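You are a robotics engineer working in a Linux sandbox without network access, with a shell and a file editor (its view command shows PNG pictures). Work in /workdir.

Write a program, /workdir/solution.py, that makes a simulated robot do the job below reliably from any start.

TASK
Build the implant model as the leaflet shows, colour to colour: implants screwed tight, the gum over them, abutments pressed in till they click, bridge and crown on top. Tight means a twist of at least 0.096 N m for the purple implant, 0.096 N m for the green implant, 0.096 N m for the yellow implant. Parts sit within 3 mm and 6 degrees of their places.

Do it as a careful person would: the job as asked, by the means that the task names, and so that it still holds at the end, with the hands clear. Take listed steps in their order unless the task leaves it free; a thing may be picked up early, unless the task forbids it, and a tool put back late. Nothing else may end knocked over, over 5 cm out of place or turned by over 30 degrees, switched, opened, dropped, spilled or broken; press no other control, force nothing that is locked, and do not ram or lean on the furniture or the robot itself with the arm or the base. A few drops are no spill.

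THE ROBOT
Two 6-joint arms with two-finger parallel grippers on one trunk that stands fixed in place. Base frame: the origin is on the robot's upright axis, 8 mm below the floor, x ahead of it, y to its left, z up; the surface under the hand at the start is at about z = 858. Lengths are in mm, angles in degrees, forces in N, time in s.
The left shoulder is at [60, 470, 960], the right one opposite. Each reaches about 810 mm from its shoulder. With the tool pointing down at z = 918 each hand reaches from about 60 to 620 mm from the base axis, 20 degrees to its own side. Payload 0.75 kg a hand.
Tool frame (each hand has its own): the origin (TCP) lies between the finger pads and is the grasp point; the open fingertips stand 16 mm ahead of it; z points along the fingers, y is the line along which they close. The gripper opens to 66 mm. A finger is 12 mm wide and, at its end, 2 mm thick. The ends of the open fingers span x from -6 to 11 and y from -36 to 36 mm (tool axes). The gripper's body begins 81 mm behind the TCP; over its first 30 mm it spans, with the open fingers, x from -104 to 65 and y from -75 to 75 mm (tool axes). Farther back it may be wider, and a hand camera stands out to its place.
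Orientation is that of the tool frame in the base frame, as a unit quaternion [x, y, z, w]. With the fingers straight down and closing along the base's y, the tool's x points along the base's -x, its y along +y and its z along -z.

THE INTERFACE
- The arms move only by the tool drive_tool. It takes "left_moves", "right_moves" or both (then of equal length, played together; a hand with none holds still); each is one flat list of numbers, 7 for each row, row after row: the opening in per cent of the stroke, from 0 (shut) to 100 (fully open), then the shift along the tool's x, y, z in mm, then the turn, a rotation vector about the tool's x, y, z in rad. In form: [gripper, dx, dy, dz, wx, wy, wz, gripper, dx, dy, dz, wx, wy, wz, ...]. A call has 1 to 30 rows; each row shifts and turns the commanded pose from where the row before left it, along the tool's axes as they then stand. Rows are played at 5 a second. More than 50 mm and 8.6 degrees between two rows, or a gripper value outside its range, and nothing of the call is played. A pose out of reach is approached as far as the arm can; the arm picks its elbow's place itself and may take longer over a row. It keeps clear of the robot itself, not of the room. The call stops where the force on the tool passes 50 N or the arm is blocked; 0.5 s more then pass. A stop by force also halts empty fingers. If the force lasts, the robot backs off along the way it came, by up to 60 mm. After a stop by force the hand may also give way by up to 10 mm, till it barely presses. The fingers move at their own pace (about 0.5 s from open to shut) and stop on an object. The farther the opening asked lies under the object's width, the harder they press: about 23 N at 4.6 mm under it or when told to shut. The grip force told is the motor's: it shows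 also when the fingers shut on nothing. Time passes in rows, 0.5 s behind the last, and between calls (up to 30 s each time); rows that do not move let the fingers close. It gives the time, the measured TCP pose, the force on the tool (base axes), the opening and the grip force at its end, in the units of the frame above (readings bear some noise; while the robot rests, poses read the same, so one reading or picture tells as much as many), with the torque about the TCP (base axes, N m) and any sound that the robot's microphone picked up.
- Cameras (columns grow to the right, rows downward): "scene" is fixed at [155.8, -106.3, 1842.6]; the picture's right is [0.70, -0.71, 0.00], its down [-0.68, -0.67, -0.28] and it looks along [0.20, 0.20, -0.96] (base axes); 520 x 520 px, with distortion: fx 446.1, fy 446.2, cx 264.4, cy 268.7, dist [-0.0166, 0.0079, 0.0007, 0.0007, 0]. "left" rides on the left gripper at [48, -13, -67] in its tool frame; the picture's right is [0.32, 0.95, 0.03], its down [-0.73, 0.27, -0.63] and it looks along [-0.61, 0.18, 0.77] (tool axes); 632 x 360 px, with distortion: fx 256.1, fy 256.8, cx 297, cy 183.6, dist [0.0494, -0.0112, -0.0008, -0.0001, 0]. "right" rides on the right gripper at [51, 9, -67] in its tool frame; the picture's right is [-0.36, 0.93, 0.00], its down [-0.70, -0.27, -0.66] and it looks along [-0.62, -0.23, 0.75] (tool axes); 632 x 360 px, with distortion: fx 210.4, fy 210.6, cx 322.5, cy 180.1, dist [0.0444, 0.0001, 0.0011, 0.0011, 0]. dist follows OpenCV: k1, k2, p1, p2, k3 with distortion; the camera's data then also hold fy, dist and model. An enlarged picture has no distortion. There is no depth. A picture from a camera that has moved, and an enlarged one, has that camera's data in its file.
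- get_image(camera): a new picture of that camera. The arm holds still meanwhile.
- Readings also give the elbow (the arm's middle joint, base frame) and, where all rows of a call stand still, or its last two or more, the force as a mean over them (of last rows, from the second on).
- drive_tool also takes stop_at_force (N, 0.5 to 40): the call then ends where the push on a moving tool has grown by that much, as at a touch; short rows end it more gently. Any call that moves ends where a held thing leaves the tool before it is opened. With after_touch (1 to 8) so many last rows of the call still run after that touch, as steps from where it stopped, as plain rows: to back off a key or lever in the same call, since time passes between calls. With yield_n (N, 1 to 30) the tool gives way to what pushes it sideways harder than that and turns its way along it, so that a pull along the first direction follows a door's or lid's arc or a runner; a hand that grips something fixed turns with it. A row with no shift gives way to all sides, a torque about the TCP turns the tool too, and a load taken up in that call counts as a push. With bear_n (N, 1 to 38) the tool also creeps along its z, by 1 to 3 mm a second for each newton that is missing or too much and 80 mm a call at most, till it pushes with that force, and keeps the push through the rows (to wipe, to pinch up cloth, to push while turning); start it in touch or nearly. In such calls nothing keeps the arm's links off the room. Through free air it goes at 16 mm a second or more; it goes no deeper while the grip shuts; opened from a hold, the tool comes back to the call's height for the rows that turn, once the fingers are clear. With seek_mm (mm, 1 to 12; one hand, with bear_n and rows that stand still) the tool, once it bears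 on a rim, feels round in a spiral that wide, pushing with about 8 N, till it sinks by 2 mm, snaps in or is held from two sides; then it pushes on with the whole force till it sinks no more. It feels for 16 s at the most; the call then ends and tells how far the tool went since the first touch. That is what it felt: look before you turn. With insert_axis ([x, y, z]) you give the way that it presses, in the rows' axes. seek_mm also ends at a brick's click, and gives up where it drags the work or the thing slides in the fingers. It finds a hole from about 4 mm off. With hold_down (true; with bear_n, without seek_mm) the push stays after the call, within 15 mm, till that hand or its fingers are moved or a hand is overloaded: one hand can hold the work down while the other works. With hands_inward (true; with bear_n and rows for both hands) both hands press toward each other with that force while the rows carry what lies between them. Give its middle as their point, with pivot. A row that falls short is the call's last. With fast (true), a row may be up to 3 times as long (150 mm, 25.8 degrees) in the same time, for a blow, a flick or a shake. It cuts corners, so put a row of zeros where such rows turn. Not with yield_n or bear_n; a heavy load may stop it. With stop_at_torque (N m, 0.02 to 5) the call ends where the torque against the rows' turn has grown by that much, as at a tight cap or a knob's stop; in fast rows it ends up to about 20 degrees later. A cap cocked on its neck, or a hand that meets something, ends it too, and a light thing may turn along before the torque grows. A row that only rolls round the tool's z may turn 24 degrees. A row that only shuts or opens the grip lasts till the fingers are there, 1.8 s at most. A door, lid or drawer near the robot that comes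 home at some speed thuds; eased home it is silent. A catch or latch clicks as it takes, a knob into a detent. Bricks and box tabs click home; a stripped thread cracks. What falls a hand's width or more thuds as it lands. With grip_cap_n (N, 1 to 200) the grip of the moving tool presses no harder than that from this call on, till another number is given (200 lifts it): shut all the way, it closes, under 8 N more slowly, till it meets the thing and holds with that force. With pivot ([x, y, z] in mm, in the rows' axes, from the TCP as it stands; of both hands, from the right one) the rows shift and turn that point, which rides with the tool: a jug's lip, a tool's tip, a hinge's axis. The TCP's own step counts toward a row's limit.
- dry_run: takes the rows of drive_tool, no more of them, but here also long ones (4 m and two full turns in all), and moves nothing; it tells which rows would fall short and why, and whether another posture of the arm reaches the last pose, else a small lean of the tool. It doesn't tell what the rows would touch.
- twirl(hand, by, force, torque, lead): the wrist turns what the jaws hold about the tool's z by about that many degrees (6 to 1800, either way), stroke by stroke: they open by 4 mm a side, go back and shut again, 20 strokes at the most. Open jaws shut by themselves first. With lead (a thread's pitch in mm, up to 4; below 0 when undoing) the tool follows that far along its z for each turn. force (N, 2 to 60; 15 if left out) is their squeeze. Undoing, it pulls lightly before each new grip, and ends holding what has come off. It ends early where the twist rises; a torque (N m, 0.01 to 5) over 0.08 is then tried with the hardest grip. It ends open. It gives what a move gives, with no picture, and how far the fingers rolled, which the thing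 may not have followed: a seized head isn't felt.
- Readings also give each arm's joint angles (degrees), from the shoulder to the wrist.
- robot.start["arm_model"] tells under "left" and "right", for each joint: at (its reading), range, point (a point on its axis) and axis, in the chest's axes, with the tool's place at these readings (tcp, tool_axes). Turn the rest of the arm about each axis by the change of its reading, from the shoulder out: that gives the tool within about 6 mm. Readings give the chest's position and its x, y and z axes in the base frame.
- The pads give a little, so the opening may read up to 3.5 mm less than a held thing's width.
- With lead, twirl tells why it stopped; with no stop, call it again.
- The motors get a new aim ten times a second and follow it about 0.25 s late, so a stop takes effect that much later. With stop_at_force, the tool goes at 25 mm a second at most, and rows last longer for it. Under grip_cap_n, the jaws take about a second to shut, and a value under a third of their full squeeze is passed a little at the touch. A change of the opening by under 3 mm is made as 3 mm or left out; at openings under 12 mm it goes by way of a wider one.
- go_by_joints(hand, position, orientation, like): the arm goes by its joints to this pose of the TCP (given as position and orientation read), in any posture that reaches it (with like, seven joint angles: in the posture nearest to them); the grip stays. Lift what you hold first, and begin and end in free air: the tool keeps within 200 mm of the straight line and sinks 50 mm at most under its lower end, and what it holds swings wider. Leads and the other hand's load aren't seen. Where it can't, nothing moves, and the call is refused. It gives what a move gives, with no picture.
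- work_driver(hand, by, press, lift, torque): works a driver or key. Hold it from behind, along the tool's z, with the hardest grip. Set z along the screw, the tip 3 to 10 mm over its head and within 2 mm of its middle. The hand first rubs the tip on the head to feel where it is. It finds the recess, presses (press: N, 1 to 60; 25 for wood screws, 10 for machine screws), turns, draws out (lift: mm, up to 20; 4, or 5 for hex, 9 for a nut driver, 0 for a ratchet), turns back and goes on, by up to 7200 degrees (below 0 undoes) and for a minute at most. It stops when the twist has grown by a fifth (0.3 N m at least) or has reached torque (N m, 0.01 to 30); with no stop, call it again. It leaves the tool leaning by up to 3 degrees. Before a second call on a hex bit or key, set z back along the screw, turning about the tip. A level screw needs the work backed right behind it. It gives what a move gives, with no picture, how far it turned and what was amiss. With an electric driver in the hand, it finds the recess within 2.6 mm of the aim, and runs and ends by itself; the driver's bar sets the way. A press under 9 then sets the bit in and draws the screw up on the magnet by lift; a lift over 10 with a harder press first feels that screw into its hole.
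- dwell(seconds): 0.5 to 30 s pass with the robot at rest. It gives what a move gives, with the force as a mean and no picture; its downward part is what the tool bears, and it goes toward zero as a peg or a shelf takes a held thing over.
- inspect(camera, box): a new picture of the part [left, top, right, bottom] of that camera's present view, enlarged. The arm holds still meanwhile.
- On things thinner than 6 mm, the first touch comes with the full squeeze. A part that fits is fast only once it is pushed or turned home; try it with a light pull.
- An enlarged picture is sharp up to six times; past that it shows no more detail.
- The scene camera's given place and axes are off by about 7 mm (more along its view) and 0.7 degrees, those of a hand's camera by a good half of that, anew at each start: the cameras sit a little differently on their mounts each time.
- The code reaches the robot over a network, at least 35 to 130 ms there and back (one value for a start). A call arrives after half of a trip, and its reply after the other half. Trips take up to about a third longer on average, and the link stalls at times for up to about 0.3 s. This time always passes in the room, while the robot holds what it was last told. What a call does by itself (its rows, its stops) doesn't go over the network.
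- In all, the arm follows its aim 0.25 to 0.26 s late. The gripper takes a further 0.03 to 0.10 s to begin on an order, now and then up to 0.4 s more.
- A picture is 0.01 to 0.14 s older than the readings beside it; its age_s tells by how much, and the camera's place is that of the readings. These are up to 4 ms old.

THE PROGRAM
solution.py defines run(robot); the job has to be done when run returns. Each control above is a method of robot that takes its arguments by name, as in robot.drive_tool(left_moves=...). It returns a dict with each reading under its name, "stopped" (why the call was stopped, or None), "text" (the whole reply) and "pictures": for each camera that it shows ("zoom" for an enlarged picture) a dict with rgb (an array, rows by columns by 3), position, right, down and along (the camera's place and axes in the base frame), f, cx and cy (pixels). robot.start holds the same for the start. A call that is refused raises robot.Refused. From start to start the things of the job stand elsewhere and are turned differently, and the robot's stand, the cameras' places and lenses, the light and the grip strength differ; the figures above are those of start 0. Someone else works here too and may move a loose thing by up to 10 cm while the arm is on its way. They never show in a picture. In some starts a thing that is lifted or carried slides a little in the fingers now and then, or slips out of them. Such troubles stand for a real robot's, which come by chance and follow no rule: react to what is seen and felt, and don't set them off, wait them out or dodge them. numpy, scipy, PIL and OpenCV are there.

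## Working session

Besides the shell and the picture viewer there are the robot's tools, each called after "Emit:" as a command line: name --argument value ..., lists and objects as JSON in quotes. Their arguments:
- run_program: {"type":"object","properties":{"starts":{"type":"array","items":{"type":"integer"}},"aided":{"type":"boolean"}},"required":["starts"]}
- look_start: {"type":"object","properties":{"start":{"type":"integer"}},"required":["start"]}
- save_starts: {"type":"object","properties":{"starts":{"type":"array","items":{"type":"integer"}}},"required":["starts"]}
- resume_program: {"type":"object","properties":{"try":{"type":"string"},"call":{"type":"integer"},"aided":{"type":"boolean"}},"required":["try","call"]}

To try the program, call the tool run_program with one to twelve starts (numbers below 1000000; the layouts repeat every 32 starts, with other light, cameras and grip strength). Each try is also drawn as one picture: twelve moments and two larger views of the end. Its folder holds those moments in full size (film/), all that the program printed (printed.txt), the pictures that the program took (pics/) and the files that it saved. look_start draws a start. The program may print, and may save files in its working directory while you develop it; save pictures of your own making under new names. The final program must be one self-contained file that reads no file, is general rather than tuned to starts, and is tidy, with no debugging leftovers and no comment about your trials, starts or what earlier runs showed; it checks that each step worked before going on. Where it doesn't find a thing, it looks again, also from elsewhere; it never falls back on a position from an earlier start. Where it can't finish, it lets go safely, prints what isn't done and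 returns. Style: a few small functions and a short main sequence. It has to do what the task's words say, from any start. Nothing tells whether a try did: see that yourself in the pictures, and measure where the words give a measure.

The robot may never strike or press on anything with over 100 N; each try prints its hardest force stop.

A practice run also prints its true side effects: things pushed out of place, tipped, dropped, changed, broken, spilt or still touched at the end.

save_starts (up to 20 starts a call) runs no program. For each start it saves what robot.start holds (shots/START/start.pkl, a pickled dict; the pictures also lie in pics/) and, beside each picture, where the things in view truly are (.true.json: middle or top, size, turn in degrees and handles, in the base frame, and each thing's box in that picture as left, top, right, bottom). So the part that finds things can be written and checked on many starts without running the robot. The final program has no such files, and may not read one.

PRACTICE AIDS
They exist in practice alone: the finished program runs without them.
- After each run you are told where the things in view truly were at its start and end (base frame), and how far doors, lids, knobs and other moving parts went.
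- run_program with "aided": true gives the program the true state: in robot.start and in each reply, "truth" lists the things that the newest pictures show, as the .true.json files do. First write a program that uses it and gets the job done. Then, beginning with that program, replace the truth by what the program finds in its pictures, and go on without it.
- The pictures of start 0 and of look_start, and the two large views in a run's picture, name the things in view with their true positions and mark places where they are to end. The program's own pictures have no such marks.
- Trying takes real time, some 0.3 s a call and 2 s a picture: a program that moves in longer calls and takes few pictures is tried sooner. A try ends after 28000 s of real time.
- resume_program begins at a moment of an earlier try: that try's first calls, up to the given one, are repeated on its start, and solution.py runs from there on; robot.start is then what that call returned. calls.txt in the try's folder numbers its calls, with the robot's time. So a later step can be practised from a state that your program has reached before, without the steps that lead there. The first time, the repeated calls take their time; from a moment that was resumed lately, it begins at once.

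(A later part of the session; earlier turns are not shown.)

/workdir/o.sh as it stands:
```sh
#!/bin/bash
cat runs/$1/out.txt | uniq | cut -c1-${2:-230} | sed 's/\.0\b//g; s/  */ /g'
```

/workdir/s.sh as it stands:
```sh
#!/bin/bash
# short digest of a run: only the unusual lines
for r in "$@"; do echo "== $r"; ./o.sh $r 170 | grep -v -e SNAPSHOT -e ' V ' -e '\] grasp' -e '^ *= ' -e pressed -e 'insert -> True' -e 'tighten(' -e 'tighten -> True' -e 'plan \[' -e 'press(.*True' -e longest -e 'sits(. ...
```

Emit:
run_program --starts '[3,5,11,16,17,19,20,21]' --aided true

```text
start 3: the program ran to its end; ended at 1266 s after 739 calls; force stops 0; side effects: none; picture: runs/030_start3/film.png
truly, at the start (base frame, mm): 
truly, at the end (base frame, mm): 
VERDICT 5 0

start 5: the program ran to its end; ended at 1531 s after 1027 calls; force stops 0; side effects: none; picture: runs/030_start5/film.png
truly, at the start (base frame, mm): gum mask middle [509.0, -274.0, 860.0], turned 13.0 degrees; single crown middle [460.0, 287.0, 869.0], turned 103.0 degrees; dental bridge middle [398.0, 211.0, 869.0], turned -5.0 degrees; purple implant middle [399.0, 80.0, 863.0], turned 44.0 degrees; green implant middle [355.0, 283.0, 863.0], turned 129.0 degrees; yellow implant middle [457.0, 358.0, 863.0], turned 45.0 degrees; green abutment middle [392.0, -288.0, 862.0], turned 110.0 degrees; yellow abutment middle [480.0, -218.0, 866.0], turned -50.0 degrees; purple abutment middle [606.0, -76.0, 862.0], turned 124.0 degrees; implant stand middle [406.0, 129.0, 870.0], turned -75.0 degrees; jawbone model middle [451.0, -35.0, 880.0], turned -80.0 degrees; abutment stand middle [496.0, -177.0, 863.0], turned -73.0 degrees; implant model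 leaflet middle [662.0, 147.0, 978.0], turned -88.0 degrees; end lamp lower arm middle [741.0, -99.0, 1131.0], turned to 0.0 degrees (shut -30.0, open 30.0)
truly, at the end (base frame, mm): gum mask middle [429.0, -25.0, 914.0], turned -83.0 degrees; single crown middle [421.0, 33.0, 938.0], turned 97.0 degrees; dental bridge middle [431.0, -45.0, 938.0], turned 97.0 degrees; purple implant middle [426.0, -6.0, 899.0], turned 137.0 degrees; green implant middle [436.0, -84.0, 899.0], turned 114.0 degrees; yellow implant middle [422.0, 33.0, 899.0], turned 168.0 degrees; green abutment middle [436.0, -84.0, 925.0], turned 152.0 degrees; purple abutment middle [426.0, -6.0, 925.0], turned -27.0 degrees; implant stand middle [394.0, 152.0, 870.0], turned -76.0 degrees; jawbone model middle [429.0, -25.0, 880.0], turned -83.0 degrees
truly, parts that move: end lamp lower arm turns from -30 (shut) to 30 (open) degrees: 0 at the start, 0 to 0 on the way, 0 at the end; end lamp swivel turns from -70 (shut) to 70 (open) degrees: 0 at the start, 0 to 0 on the way, 0 at the end; teaching lamp swivel turns from -70 (shut) to 70 (open) degrees: -0 at the start, -0 to -0 on the way, -0 at the end; syringe screw plunger turns from 0 (shut) to 360 (open) degrees: -0 at the start, -0 to -0 on the way, -0 at the end; syringe screw plunger turns from 0 (shut) to 360 (open) degrees: -0 at the start, -0 to -0 on the way, -0 at the end; syringe screw plunger turns from 0 (shut) to 360 (open) degrees: -0 at the start, -0 to -0 on the way, -0 at the end
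VERDICT OK 0

start 11: the program ran to its end; ended at 1217 s after 769 calls; force stops 0; side effects: none; picture: runs/030_start11/film.png
truly, at the start (base frame, mm): gum mask middle [485.0, -407.0, 859.0], turned 156.0 degrees; single crown middle [521.0, -121.0, 867.0], turned -72.0 degrees; dental bridge middle [470.0, 304.0, 867.0], turned 17.0 degrees; purple implant middle [445.0, 109.0, 861.0], turned -52.0 degrees; green implant middle [330.0, -131.0, 862.0], turned 113.0 degrees; yellow implant middle [479.0, 185.0, 861.0], turned -96.0 degrees; green abutment middle [383.0, -369.0, 865.0], turned -20.0 degrees; yellow abutment middle [532.0, -308.0, 860.0], turned 150.0 degrees; purple abutment middle [531.0, -208.0, 861.0], turned 101.0 degrees; abutment stand middle [434.0, -298.0, 874.0], turned -41.0 degrees; jawbone model middle [427.0, -126.0, 878.0], turned -96.0 degrees; end lamp lower arm middle [690.0, -267.0, 1129.0], turned to 0.0 degrees (shut -30.0, open 30.0); implant stand middle [458.0, 29.0, 874.0], turned -157.0 degrees
truly, at the end (base frame, mm): gum mask middle [422.0, -127.0, 911.0], turned -95.0 degrees; single crown middle [427.0, -67.0, 936.0], turned -95.0 degrees; dental bridge middle [420.0, -146.0, 936.0], turned -95.0 degrees; purple implant middle [424.0, -106.0, 897.0], turned -169.0 degrees; yellow implant middle [427.0, -68.0, 897.0], turned -115.0 degrees; jawbone model middle [422.0, -126.0, 878.0], turned -95.0 degrees; abutment stand middle [434.0, -298.0, 874.0], turned -41.0 degrees
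truly, parts that move: end lamp lower arm turns from -30 (shut) to 30 (open) degrees: 0 at the start, 0 to 0 on the way, 0 at the end; end lamp swivel turns from -70 (shut) to 70 (open) degrees: 0 at the start, 0 to 0 on the way, 0 at the end; syringe screw plunger turns from 0 (shut) to 360 (open) degrees: 0 at the start, 0 to 0 on the way, 0 at the end; teaching lamp swivel turns from -70 (shut) to 70 (open) degrees: -0 at the start, -0 to -0 on the way, -0 at the end
VERDICT OK 0

start 16: the program ran to its end; ended at 1380 s after 862 calls; force stops 0; side effects: none; picture: runs/030_start16/film.png
truly, at the start (base frame, mm): gum mask middle [459.0, -318.0, 853.0], turned -16.0 degrees; single crown middle [465.0, 366.0, 861.0], turned -122.0 degrees; dental bridge middle [347.0, 178.0, 861.0], turned -10.0 degrees; purple implant middle [415.0, 107.0, 872.0], turned 17.0 degrees; green implant middle [487.0, 234.0, 856.0], turned 150.0 degrees; yellow implant middle [389.0, 274.0, 855.0], turned 4.0 degrees; green abutment middle [449.0, -169.0, 855.0], turned 93.0 degrees; yellow abutment middle [501.0, -251.0, 860.0], turned 21.0 degrees; purple abutment middle [437.0, -145.0, 855.0], turned 160.0 degrees; abutment stand middle [369.0, -227.0, 855.0], turned -93.0 degrees; jawbone model middle [369.0, -63.0, 873.0], turned -97.0 degrees; implant stand middle [416.0, 107.0, 863.0], turned -90.0 degrees; end lamp lower arm middle [632.0, -186.0, 1123.0], turned to 0.0 degrees (shut -30.0, open 30.0); end lamp swivel middle [600.0, -206.0, 891.0], turned to 0.0 degrees (shut -70.0, open 70.0); implant model leaflet middle [622.0, 32.0, 969.0], turned -93.0 degrees
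truly, at the end (base frame, mm): gum mask middle [365.0, -68.0, 907.0], turned -97.0 degrees; single crown middle [372.0, -9.0, 932.0], turned -97.0 degrees; dental bridge middle [361.0, -88.0, 932.0], turned -98.0 degrees; purple implant middle [366.0, -49.0, 892.0], turned 38.0 degrees; green implant middle [356.0, -127.0, 892.0], turned -148.0 degrees; yellow implant middle [372.0, -9.0, 892.0], turned -167.0 degrees; green abutment middle [356.0, -127.0, 919.0], turned -61.0 degrees; purple abutment middle [366.0, -49.0, 919.0], turned 52.0 degrees; abutment stand middle [369.0, -227.0, 855.0], turned -93.0 degrees; jawbone model middle [364.0, -68.0, 873.0], turned -98.0 degrees; implant stand middle [416.0, 107.0, 863.0], turned -90.0 degrees
truly, parts that move: end lamp lower arm turns from -30 (shut) to 30 (open) degrees: 0 at the start, 0 to 0 on the way, 0 at the end; end lamp swivel turns from -70 (shut) to 70 (open) degrees: 0 at the start, 0 to 0 on the way, 0 at the end; syringe screw plunger turns from 0 (shut) to 360 (open) degrees: -0 at the start, -0 to -0 on the way, -0 at the end; syringe screw plunger turns from 0 (shut) to 360 (open) degrees: -0 at the start, -0 to -0 on the way, -0 at the end; syringe screw plunger turns from 0 (shut) to 360 (open) degrees: 0 at the start, 0 to 0 on the way, 0 at the end; syringe screw plunger turns from 0 (shut) to 360 (open) degrees: 0 at the start, 0 to 0 on the way, 0 at the end; syringe screw plunger turns from 0 (shut) to 360 (open) degrees: 0 at the start, 0 to 0 on the way, 0 at the end; syringe screw plunger turns from 0 (shut) to 360 (open) degrees: -0 at the start, -0 to -0 on the way, -0 at the end
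VERDICT OK 0

start 17: the program ran to its end; ended at 1161 s after 712 calls; force stops 0; side effects: none; picture: runs/030_start17/film.png
truly, at the start (base frame, mm): gum mask middle [357.0, -385.0, 852.0], turned 10.0 degrees; single crown middle [489.0, 216.0, 861.0], turned 146.0 degrees; dental bridge middle [405.0, 106.0, 861.0], turned 2.0 degrees; purple implant middle [532.0, 153.0, 855.0], turned 63.0 degrees; green implant middle [514.0, -66.0, 855.0], turned -83.0 degrees; yellow implant middle [520.0, 83.0, 855.0], turned -175.0 degrees; green abutment middle [302.0, -348.0, 854.0], turned -128.0 degrees; yellow abutment middle [278.0, -167.0, 854.0], turned -110.0 degrees; purple abutment middle [467.0, -372.0, 854.0], turned -147.0 degrees; abutment stand middle [382.0, -293.0, 854.0], turned -98.0 degrees; end lamp lower arm middle [650.0, -281.0, 1123.0], turned to 0.0 degrees (shut -30.0, open 30.0); teaching lamp lower arm middle [788.0, 502.0, 1107.0], turned to 0.0 degrees (shut -30.0, open 30.0); end lamp swivel middle [617.0, -298.0, 891.0], turned to 0.0 degrees (shut -70.0, open 70.0); teaching lamp swivel middle [732.0, 487.0, 891.0], turned to -0.0 degrees (shut -70.0, open 70.0); jawbone model middle [397.0, -135.0, 872.0], turned -104.0 degrees
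truly, at the end (base frame, mm): gum mask middle [392.0, -135.0, 905.0], turned -103.0 degrees; single crown middle [405.0, -78.0, 929.0], turned 77.0 degrees; dental bridge middle [387.0, -155.0, 929.0], turned -103.0 degrees; purple implant middle [396.0, -116.0, 891.0], turned -14.0 degrees; jawbone model middle [392.0, -135.0, 872.0], turned -103.0 degrees; abutment stand middle [382.0, -293.0, 854.0], turned -98.0 degrees; implant stand middle [423.0, 26.0, 867.0], turned 2.0 degrees
truly, parts that move: end lamp lower arm turns from -30 (shut) to 30 (open) degrees: 0 at the start, 0 to 0 on the way, 0 at the end; teaching lamp lower arm turns from -30 (shut) to 30 (open) degrees: 0 at the start, 0 to 0 on the way, 0 at the end; end lamp swivel turns from -70 (shut) to 70 (open) degrees: 0 at the start, 0 to 0 on the way, 0 at the end; teaching lamp swivel turns from -70 (shut) to 70 (open) degrees: -0 at the start, -0 to -0 on the way, -0 at the end; syringe screw plunger turns from 0 (shut) to 360 (open) degrees: 0 at the start, 0 to 0 on the way, 0 at the end
VERDICT OK 0

start 19: the program ran to its end; ended at 1179 s after 761 calls; force stops 0; side effects: none; picture: runs/030_start19/film.png
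truly, at the start (base frame, mm): gum mask middle [438.0, -301.0, 855.0], turned 18.0 degrees; single crown middle [433.0, 378.0, 864.0], turned -140.0 degrees; dental bridge middle [440.0, 245.0, 864.0], turned -141.0 degrees; purple implant middle [307.0, 293.0, 858.0], turned -121.0 degrees; green implant middle [529.0, 54.0, 858.0], turned 88.0 degrees; yellow implant middle [352.0, 372.0, 858.0], turned -133.0 degrees; green abutment middle [421.0, -309.0, 868.0], turned -170.0 degrees; yellow abutment middle [626.0, -115.0, 857.0], turned 87.0 degrees; purple abutment middle [569.0, -281.0, 862.0], turned -114.0 degrees; jawbone model middle [420.0, -27.0, 875.0], turned -85.0 degrees; implant stand middle [414.0, 145.0, 865.0], turned -101.0 degrees; abutment stand middle [460.0, -185.0, 857.0], turned -81.0 degrees; end lamp lower arm middle [706.0, -98.0, 1125.0], turned to 0.0 degrees (shut -30.0, open 30.0); implant model leaflet middle [653.0, 193.0, 971.0], turned -82.0 degrees; end lamp swivel middle [678.0, -124.0, 894.0], turned to 0.0 degrees (shut -70.0, open 70.0)
truly, at the end (base frame, mm): gum mask middle [417.0, -26.0, 909.0], turned -83.0 degrees; single crown middle [410.0, 34.0, 934.0], turned 99.0 degrees; dental bridge middle [420.0, -45.0, 934.0], turned 97.0 degrees; purple implant middle [415.0, -6.0, 895.0], turned -136.0 degrees; green implant middle [425.0, -85.0, 895.0], turned -60.0 degrees; yellow implant middle [410.0, 34.0, 895.0], turned -17.0 degrees; implant stand middle [414.0, 145.0, 865.0], turned -101.0 degrees; jawbone model middle [417.0, -25.0, 875.0], turned -83.0 degrees; abutment stand middle [460.0, -185.0, 857.0], turned -81.0 degrees
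truly, parts that move: end lamp lower arm turns from -30 (shut) to 30 (open) degrees: 0 at the start, 0 to 0 on the way, 0 at the end; end lamp swivel turns from -70 (shut) to 70 (open) degrees: 0 at the start, 0 to 0 on the way, 0 at the end; syringe screw plunger turns from 0 (shut) to 360 (open) degrees: 0 at the start, 0 to 0 on the way, 0 at the end; syringe screw plunger turns from 0 (shut) to 360 (open) degrees: 0 at the start, 0 to 0 on the way, 0 at the end; syringe screw plunger turns from 0 (shut) to 360 (open) degrees: 0 at the start, 0 to 0 on the way, 0 at the end; syringe screw plunger turns from 0 (shut) to 360 (open) degrees: 0 at the start, 0 to 0 on the way, 0 at the end
VERDICT OK 0

start 20: the program ran to its end; ended at 1478 s after 1006 calls; force stops 0; side effects: none; picture: runs/030_start20/film.png
truly, at the start (base frame, mm): gum mask middle [508.0, -283.0, 863.0], turned 11.0 degrees; single crown middle [306.0, 334.0, 872.0], turned 52.0 degrees; dental bridge middle [411.0, 238.0, 872.0], turned 7.0 degrees; purple implant middle [491.0, 86.0, 867.0], turned -59.0 degrees; green implant middle [426.0, 391.0, 867.0], turned -126.0 degrees; yellow implant middle [497.0, 37.0, 866.0], turned 120.0 degrees; green abutment middle [423.0, -230.0, 866.0], turned -52.0 degrees; yellow abutment middle [522.0, -171.0, 866.0], turned -138.0 degrees; purple abutment middle [572.0, -274.0, 870.0], turned 122.0 degrees; abutment stand middle [420.0, -191.0, 866.0], turned -87.0 degrees; implant stand middle [421.0, 133.0, 874.0], turned -87.0 degrees; jawbone model middle [419.0, -36.0, 884.0], turned -84.0 degrees; end lamp lower arm middle [705.0, -120.0, 1133.0], turned to 0.0 degrees (shut -30.0, open 30.0); end lamp swivel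 middle [676.0, -145.0, 902.0], turned to 0.0 degrees (shut -70.0, open 70.0); implant model leaflet middle [677.0, 106.0, 985.0], turned -95.0 degrees
truly, at the end (base frame, mm): gum mask middle [416.0, -36.0, 920.0], turned -85.0 degrees; single crown middle [410.0, 26.0, 947.0], turned -85.0 degrees; dental bridge middle [418.0, -57.0, 947.0], turned -85.0 degrees; purple implant middle [414.0, -16.0, 905.0], turned 23.0 degrees; yellow implant middle [410.0, 26.0, 905.0], turned 15.0 degrees; green abutment middle [422.0, -100.0, 933.0], turned -97.0 degrees; abutment stand middle [388.0, -174.0, 866.0], turned -87.0 degrees; implant stand middle [421.0, 133.0, 874.0], turned -87.0 degrees; jawbone model middle [416.0, -37.0, 884.0], turned -85.0 degrees
truly, parts that move: end lamp lower arm turns from -30 (shut) to 30 (open) degrees: 0 at the start, 0 to 0 on the way, 0 at the end; end lamp swivel turns from -70 (shut) to 70 (open) degrees: 0 at the start, 0 to 0 on the way, 0 at the end; syringe screw plunger turns from 0 (shut) to 360 (open) degrees: 0 at the start, 0 to 0 on the way, 0 at the end; syringe screw plunger turns from 0 (shut) to 360 (open) degrees: 0 at the start, 0 to 0 on the way, 0 at the end; teaching lamp swivel turns from -70 (shut) to 70 (open) degrees: -0 at the start, -0 to -0 on the way, -0 at the end
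VERDICT OK 0

start 21: the program ran to its end; ended at 1620 s after 923 calls; force stops 0; side effects: none; picture: runs/030_start21/film.png
truly, at the start (base frame, mm): gum mask middle [372.0, -344.0, 857.0], turned 6.0 degrees; single crown middle [636.0, 252.0, 866.0], turned -11.0 degrees; dental bridge middle [538.0, 179.0, 866.0], turned 65.0 degrees; purple implant middle [403.0, 156.0, 860.0], turned -54.0 degrees; green implant middle [508.0, 307.0, 861.0], turned -64.0 degrees; yellow implant middle [530.0, -1.0, 860.0], turned 56.0 degrees; green abutment middle [506.0, -167.0, 859.0], turned 164.0 degrees; yellow abutment middle [363.0, -11.0, 865.0], turned -40.0 degrees; purple abutment middle [522.0, -300.0, 859.0], turned -90.0 degrees; implant stand middle [457.0, 81.0, 874.0], turned -21.0 degrees; jawbone model middle [414.0, -84.0, 878.0], turned -104.0 degrees; abutment stand middle [394.0, -257.0, 860.0], turned -85.0 degrees; end lamp lower arm middle [660.0, -251.0, 1127.0], turned to 0.0 degrees (shut -30.0, open 30.0); implant model leaflet middle [688.0, -20.0, 980.0], turned -107.0 degrees; end lamp swivel middle [625.0, -266.0, 896.0], turned to 0.0 degrees (shut -70.0, open 70.0)
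truly, at the end (base frame, mm): gum mask middle [410.0, -85.0, 914.0], turned -104.0 degrees; single crown middle [636.0, 252.0, 866.0], turned -11.0 degrees; dental bridge middle [603.0, 128.0, 868.0], turned 86.0 degrees; purple implant middle [415.0, -64.0, 898.0], turned -123.0 degrees; green implant middle [394.0, -144.0, 898.0], turned -140.0 degrees; yellow implant middle [425.0, -24.0, 898.0], turned 177.0 degrees; green abutment middle [394.0, -144.0, 926.0], turned 157.0 degrees; yellow abutment middle [425.0, -24.0, 926.0], turned 35.0 degrees; purple abutment middle [415.0, -64.0, 926.0], turned 136.0 degrees; abutment stand middle [394.0, -257.0, 860.0], turned -85.0 degrees; jawbone model middle [410.0, -84.0, 878.0], turned -104.0 degrees; implant stand middle [458.0, 80.0, 874.0], turned -14.0 degrees
truly, parts that move: end lamp lower arm turns from -30 (shut) to 30 (open) degrees: 0 at the start, 0 to 0 on the way, 0 at the end; end lamp swivel turns from -70 (shut) to 70 (open) degrees: 0 at the start, 0 to 0 on the way, 0 at the end; syringe screw plunger turns from 0 (shut) to 360 (open) degrees: -0 at the start, -0 to -0 on the way, -0 at the end; syringe screw plunger turns from 0 (shut) to 360 (open) degrees: -0 at the start, -0 to -0 on the way, -0 at the end; teaching lamp swivel turns from -70 (shut) to 70 (open) degrees: -0 at the start, -0 to -0 on the way, -0 at the end; teaching lamp lower arm turns from -30 (shut) to 30 (open) degrees: 0 at the start, 0 to 0 on the way, 0 at the end; syringe screw plunger turns from 0 (shut) to 360 (open) degrees: -0 at the start, -0 to -0 on the way, -0 at the end; syringe screw plunger turns from 0 (shut) to 360 (open) degrees: -0 at the start, -0 to -0 on the way, -0 at the end
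VERDICT 2 0
```

```bash
cd /workdir; cp -r src tmp/src_030; ./s.sh 030_start3 030_start21 | cut -c1-220 | head -120
```

```text
== 030_start3
@89yi  [95 122s] glimpse(left yellow implant) -> False
 [97 124s] glimpse(left yellow implant) -> False
 [99 128s] glimpse(left yellow implant) -> False
 [101 132s] glimpse(left yellow implant) -> False
 [101 132s] visit(left yellow implant [-42.6 13.2 102.1 -4.8 60.8 46.9]) -> False
 [104 140s] sweep(yellow implant) -> True
@233pi @387gi @552gum  sits [ 0.5 0.6 -0.1] t0.4/-33 h-0.8
@579ya  [593 977s] glimpse(right yellow abutment) -> False
 [595 979s] glimpse(right yellow abutment) -> False
 [612 1016s] glimpse(right yellow abutment) -> False
 [614 1018s] glimpse(right yellow abutment) -> False
 [624 1036s] glimpse(right yellow abutment) -> False
 [626 1038s] glimpse(right yellow abutment) -> False
 [635 1055s] glimpse(right yellow abutment) -> False
 [637 1057s] glimpse(right yellow abutment) -> False
 [654 1094s] glimpse(right yellow abutment) -> False
 [656 1096s] glimpse(right yellow abutment) -> False
 [673 1134s] glimpse(right yellow abutment) -> False
 [675 1136s] glimpse(right yellow abutment) -> False
 [692 1173s] glimpse(right yellow abutment) -> False
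 [694 1175s] glimpse(right yellow abutment) -> False
 [711 1212s] glimpse(right yellow abutment) -> False
 [713 1214s] glimpse(right yellow abutment) -> False
 [730 1252s] glimpse(right yellow abutment) -> False
 [732 1254s] glimpse(right yellow abutment) -> False
 mount RAISED Trouble('the yellow abutment would not go on its place')
Stopped: the yellow abutment would not go on its place. Not done: yellow abutment, purple abutment, green abutment, bridge, crown.
VERDICT ['bridge', 'crown', 'yellow abutment', 'purple abutment', 'green abutment'] 0
real 1722.8678395748138
== 030_start21
[77 96s] search(yellow abutment scene ()) -> False
@79yi  [84 96s] search(yellow abutment scene ()) -> False
 [86 113s] search(yellow abutment right ()) -> False
 [88 115s] search(yellow abutment right ()) -> False
 [90 118s] search(yellow abutment right ()) -> False
 [92 120s] search(yellow abutment right ()) -> False
 [94 123s] search(yellow abutment right ()) -> False
 [97 130s] search(yellow abutment right ()) -> False
 [101 139s] search(yellow abutment right ()) -> False
 [104 142s] search(yellow abutment right ()) -> False
 [109 153s] search(yellow abutment left ()) -> False
 [112 157s] search(yellow abutment left ()) -> False
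 [114 160s] search(yellow abutment left ()) -> False
 [116 163s] search(yellow abutment left ()) -> False
 [116 163s] sweep(yellow abutment) -> False
 [122 206s] glimpse(left yellow implant) -> False
 [124 209s] glimpse(left yellow implant) -> False
 [126 213s] glimpse(left yellow implant) -> False
 [130 228s] glimpse(left yellow implant) -> False
 [132 231s] glimpse(left yellow implant) -> False
 [134 234s] glimpse(left yellow implant) -> False
 [136 238s] glimpse(left yellow implant) -> False
 [136 238s] visit(left yellow implant [-50.3 40.8 58.9 -22. 77.5 124.3]) -> False
 [141 250s] sweep(yellow implant) -> True
 [148 264s] search(yellow abutment scene ()) -> False
 [150 271s] search(yellow abutment right ()) -> False
 [152 274s] search(yellow abutment right ()) -> False
 [154 276s] search(yellow abutment right ()) -> False
 [156 278s] search(yellow abutment right ()) -> False
 [158 281s] search(yellow abutment right ()) -> False
 [161 289s] search(yellow abutment right ()) -> False
 [165 297s] search(yellow abutment right ()) -> False
 [168 300s] search(yellow abutment right ()) -> False
 [173 311s] search(yellow abutment left ()) -> False
 [176 315s] search(yellow abutment left ()) -> False
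 [178 318s] search(yellow abutment left ()) -> False
 [180 321s] search(yellow abutment left ()) -> False
 [180 321s] sweep(yellow abutment) -> False
 [194 380s] descend(left [351.4 -11.8 862.9] t167.9/-11 h2.7 24.00 1.00) -> False
 [195 382s] take_up(yellow implant <-2.4 left [351. -12. 863.] t12 o38 w24>) -> False
 [213 409s] descend(right [539.9 -16.6 870.6] t149/60 h135.2 24.00 1.00) -> False
 [214 411s] take_up(yellow implant <-6.5 right [540. -17. 871.] t31 o36 w24>) -> False
@411pi @563gi @706gum  sits [ 0.2 0.1 -1.1] t0.4/-22 h0.1
@731ya @784pa @816ga @849bridge  <867 drive_tool> stopped in row 11 (left hand): the held thing left the tool; the commanded pose is now the measured one 
 [868 1545s] travel(left [ -45.8 44.5 44.1 -36.7 69.7 -114.6]) -> False
 [871 1552s] check_hold(left) -> False
 insert -> False
 [877 1557s] search(bridge scene ()) -> False
 [879 1563s] search(bridge right ()) -> False
 [881 1566s] search(bridge right ()) -> False
 [883 1568s] search(bridge right ()) -> False
 [885 1570s] search(bridge right ()) -> False
 [888 1573s] search(bridge right ()) -> False
 [894 1581s] search(bridge right ()) -> False
 [899 1590s] search(bridge right ()) -> False
 [905 1593s] search(bridge right ()) -> False
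 [910 1605s] search(bridge left ()) -> False
 [913 1607s] search(bridge left ()) -> False
 [916 1610s] search(bridge left ()) -> False
 [918 1613s] search(bridge left ()) -> False
 [918 1613s] sweep(bridge) -> False
 mount RAISED Trouble('the bridge was not found')
Stopped: the bridge was not found. Not done: bridge, crown.
VERDICT ['bridge', 'crown'] 0
real 2146.4803092479706
```

```bash
cd /workdir; wc -l src/*; ls runs | tail -20
```

```text
   74 src/10_geometry.py
   76 src/20_shapes.py
  258 src/30_vision.py
  126 src/40_things.py
  241 src/50_arm.py
  322 src/60_bench.py
  185 src/70_plan.py
  152 src/80_handle.py
  237 src/90_task.py
 1671 total
028_start11
028_start12
028_start14
028_start15
028_start16
028_start17
028_start18
028_start3
028_start5
028_start7
028_start8
029_start5
030_start11
030_start16
030_start17
030_start19
030_start20
030_start21
030_start3
030_start5
```

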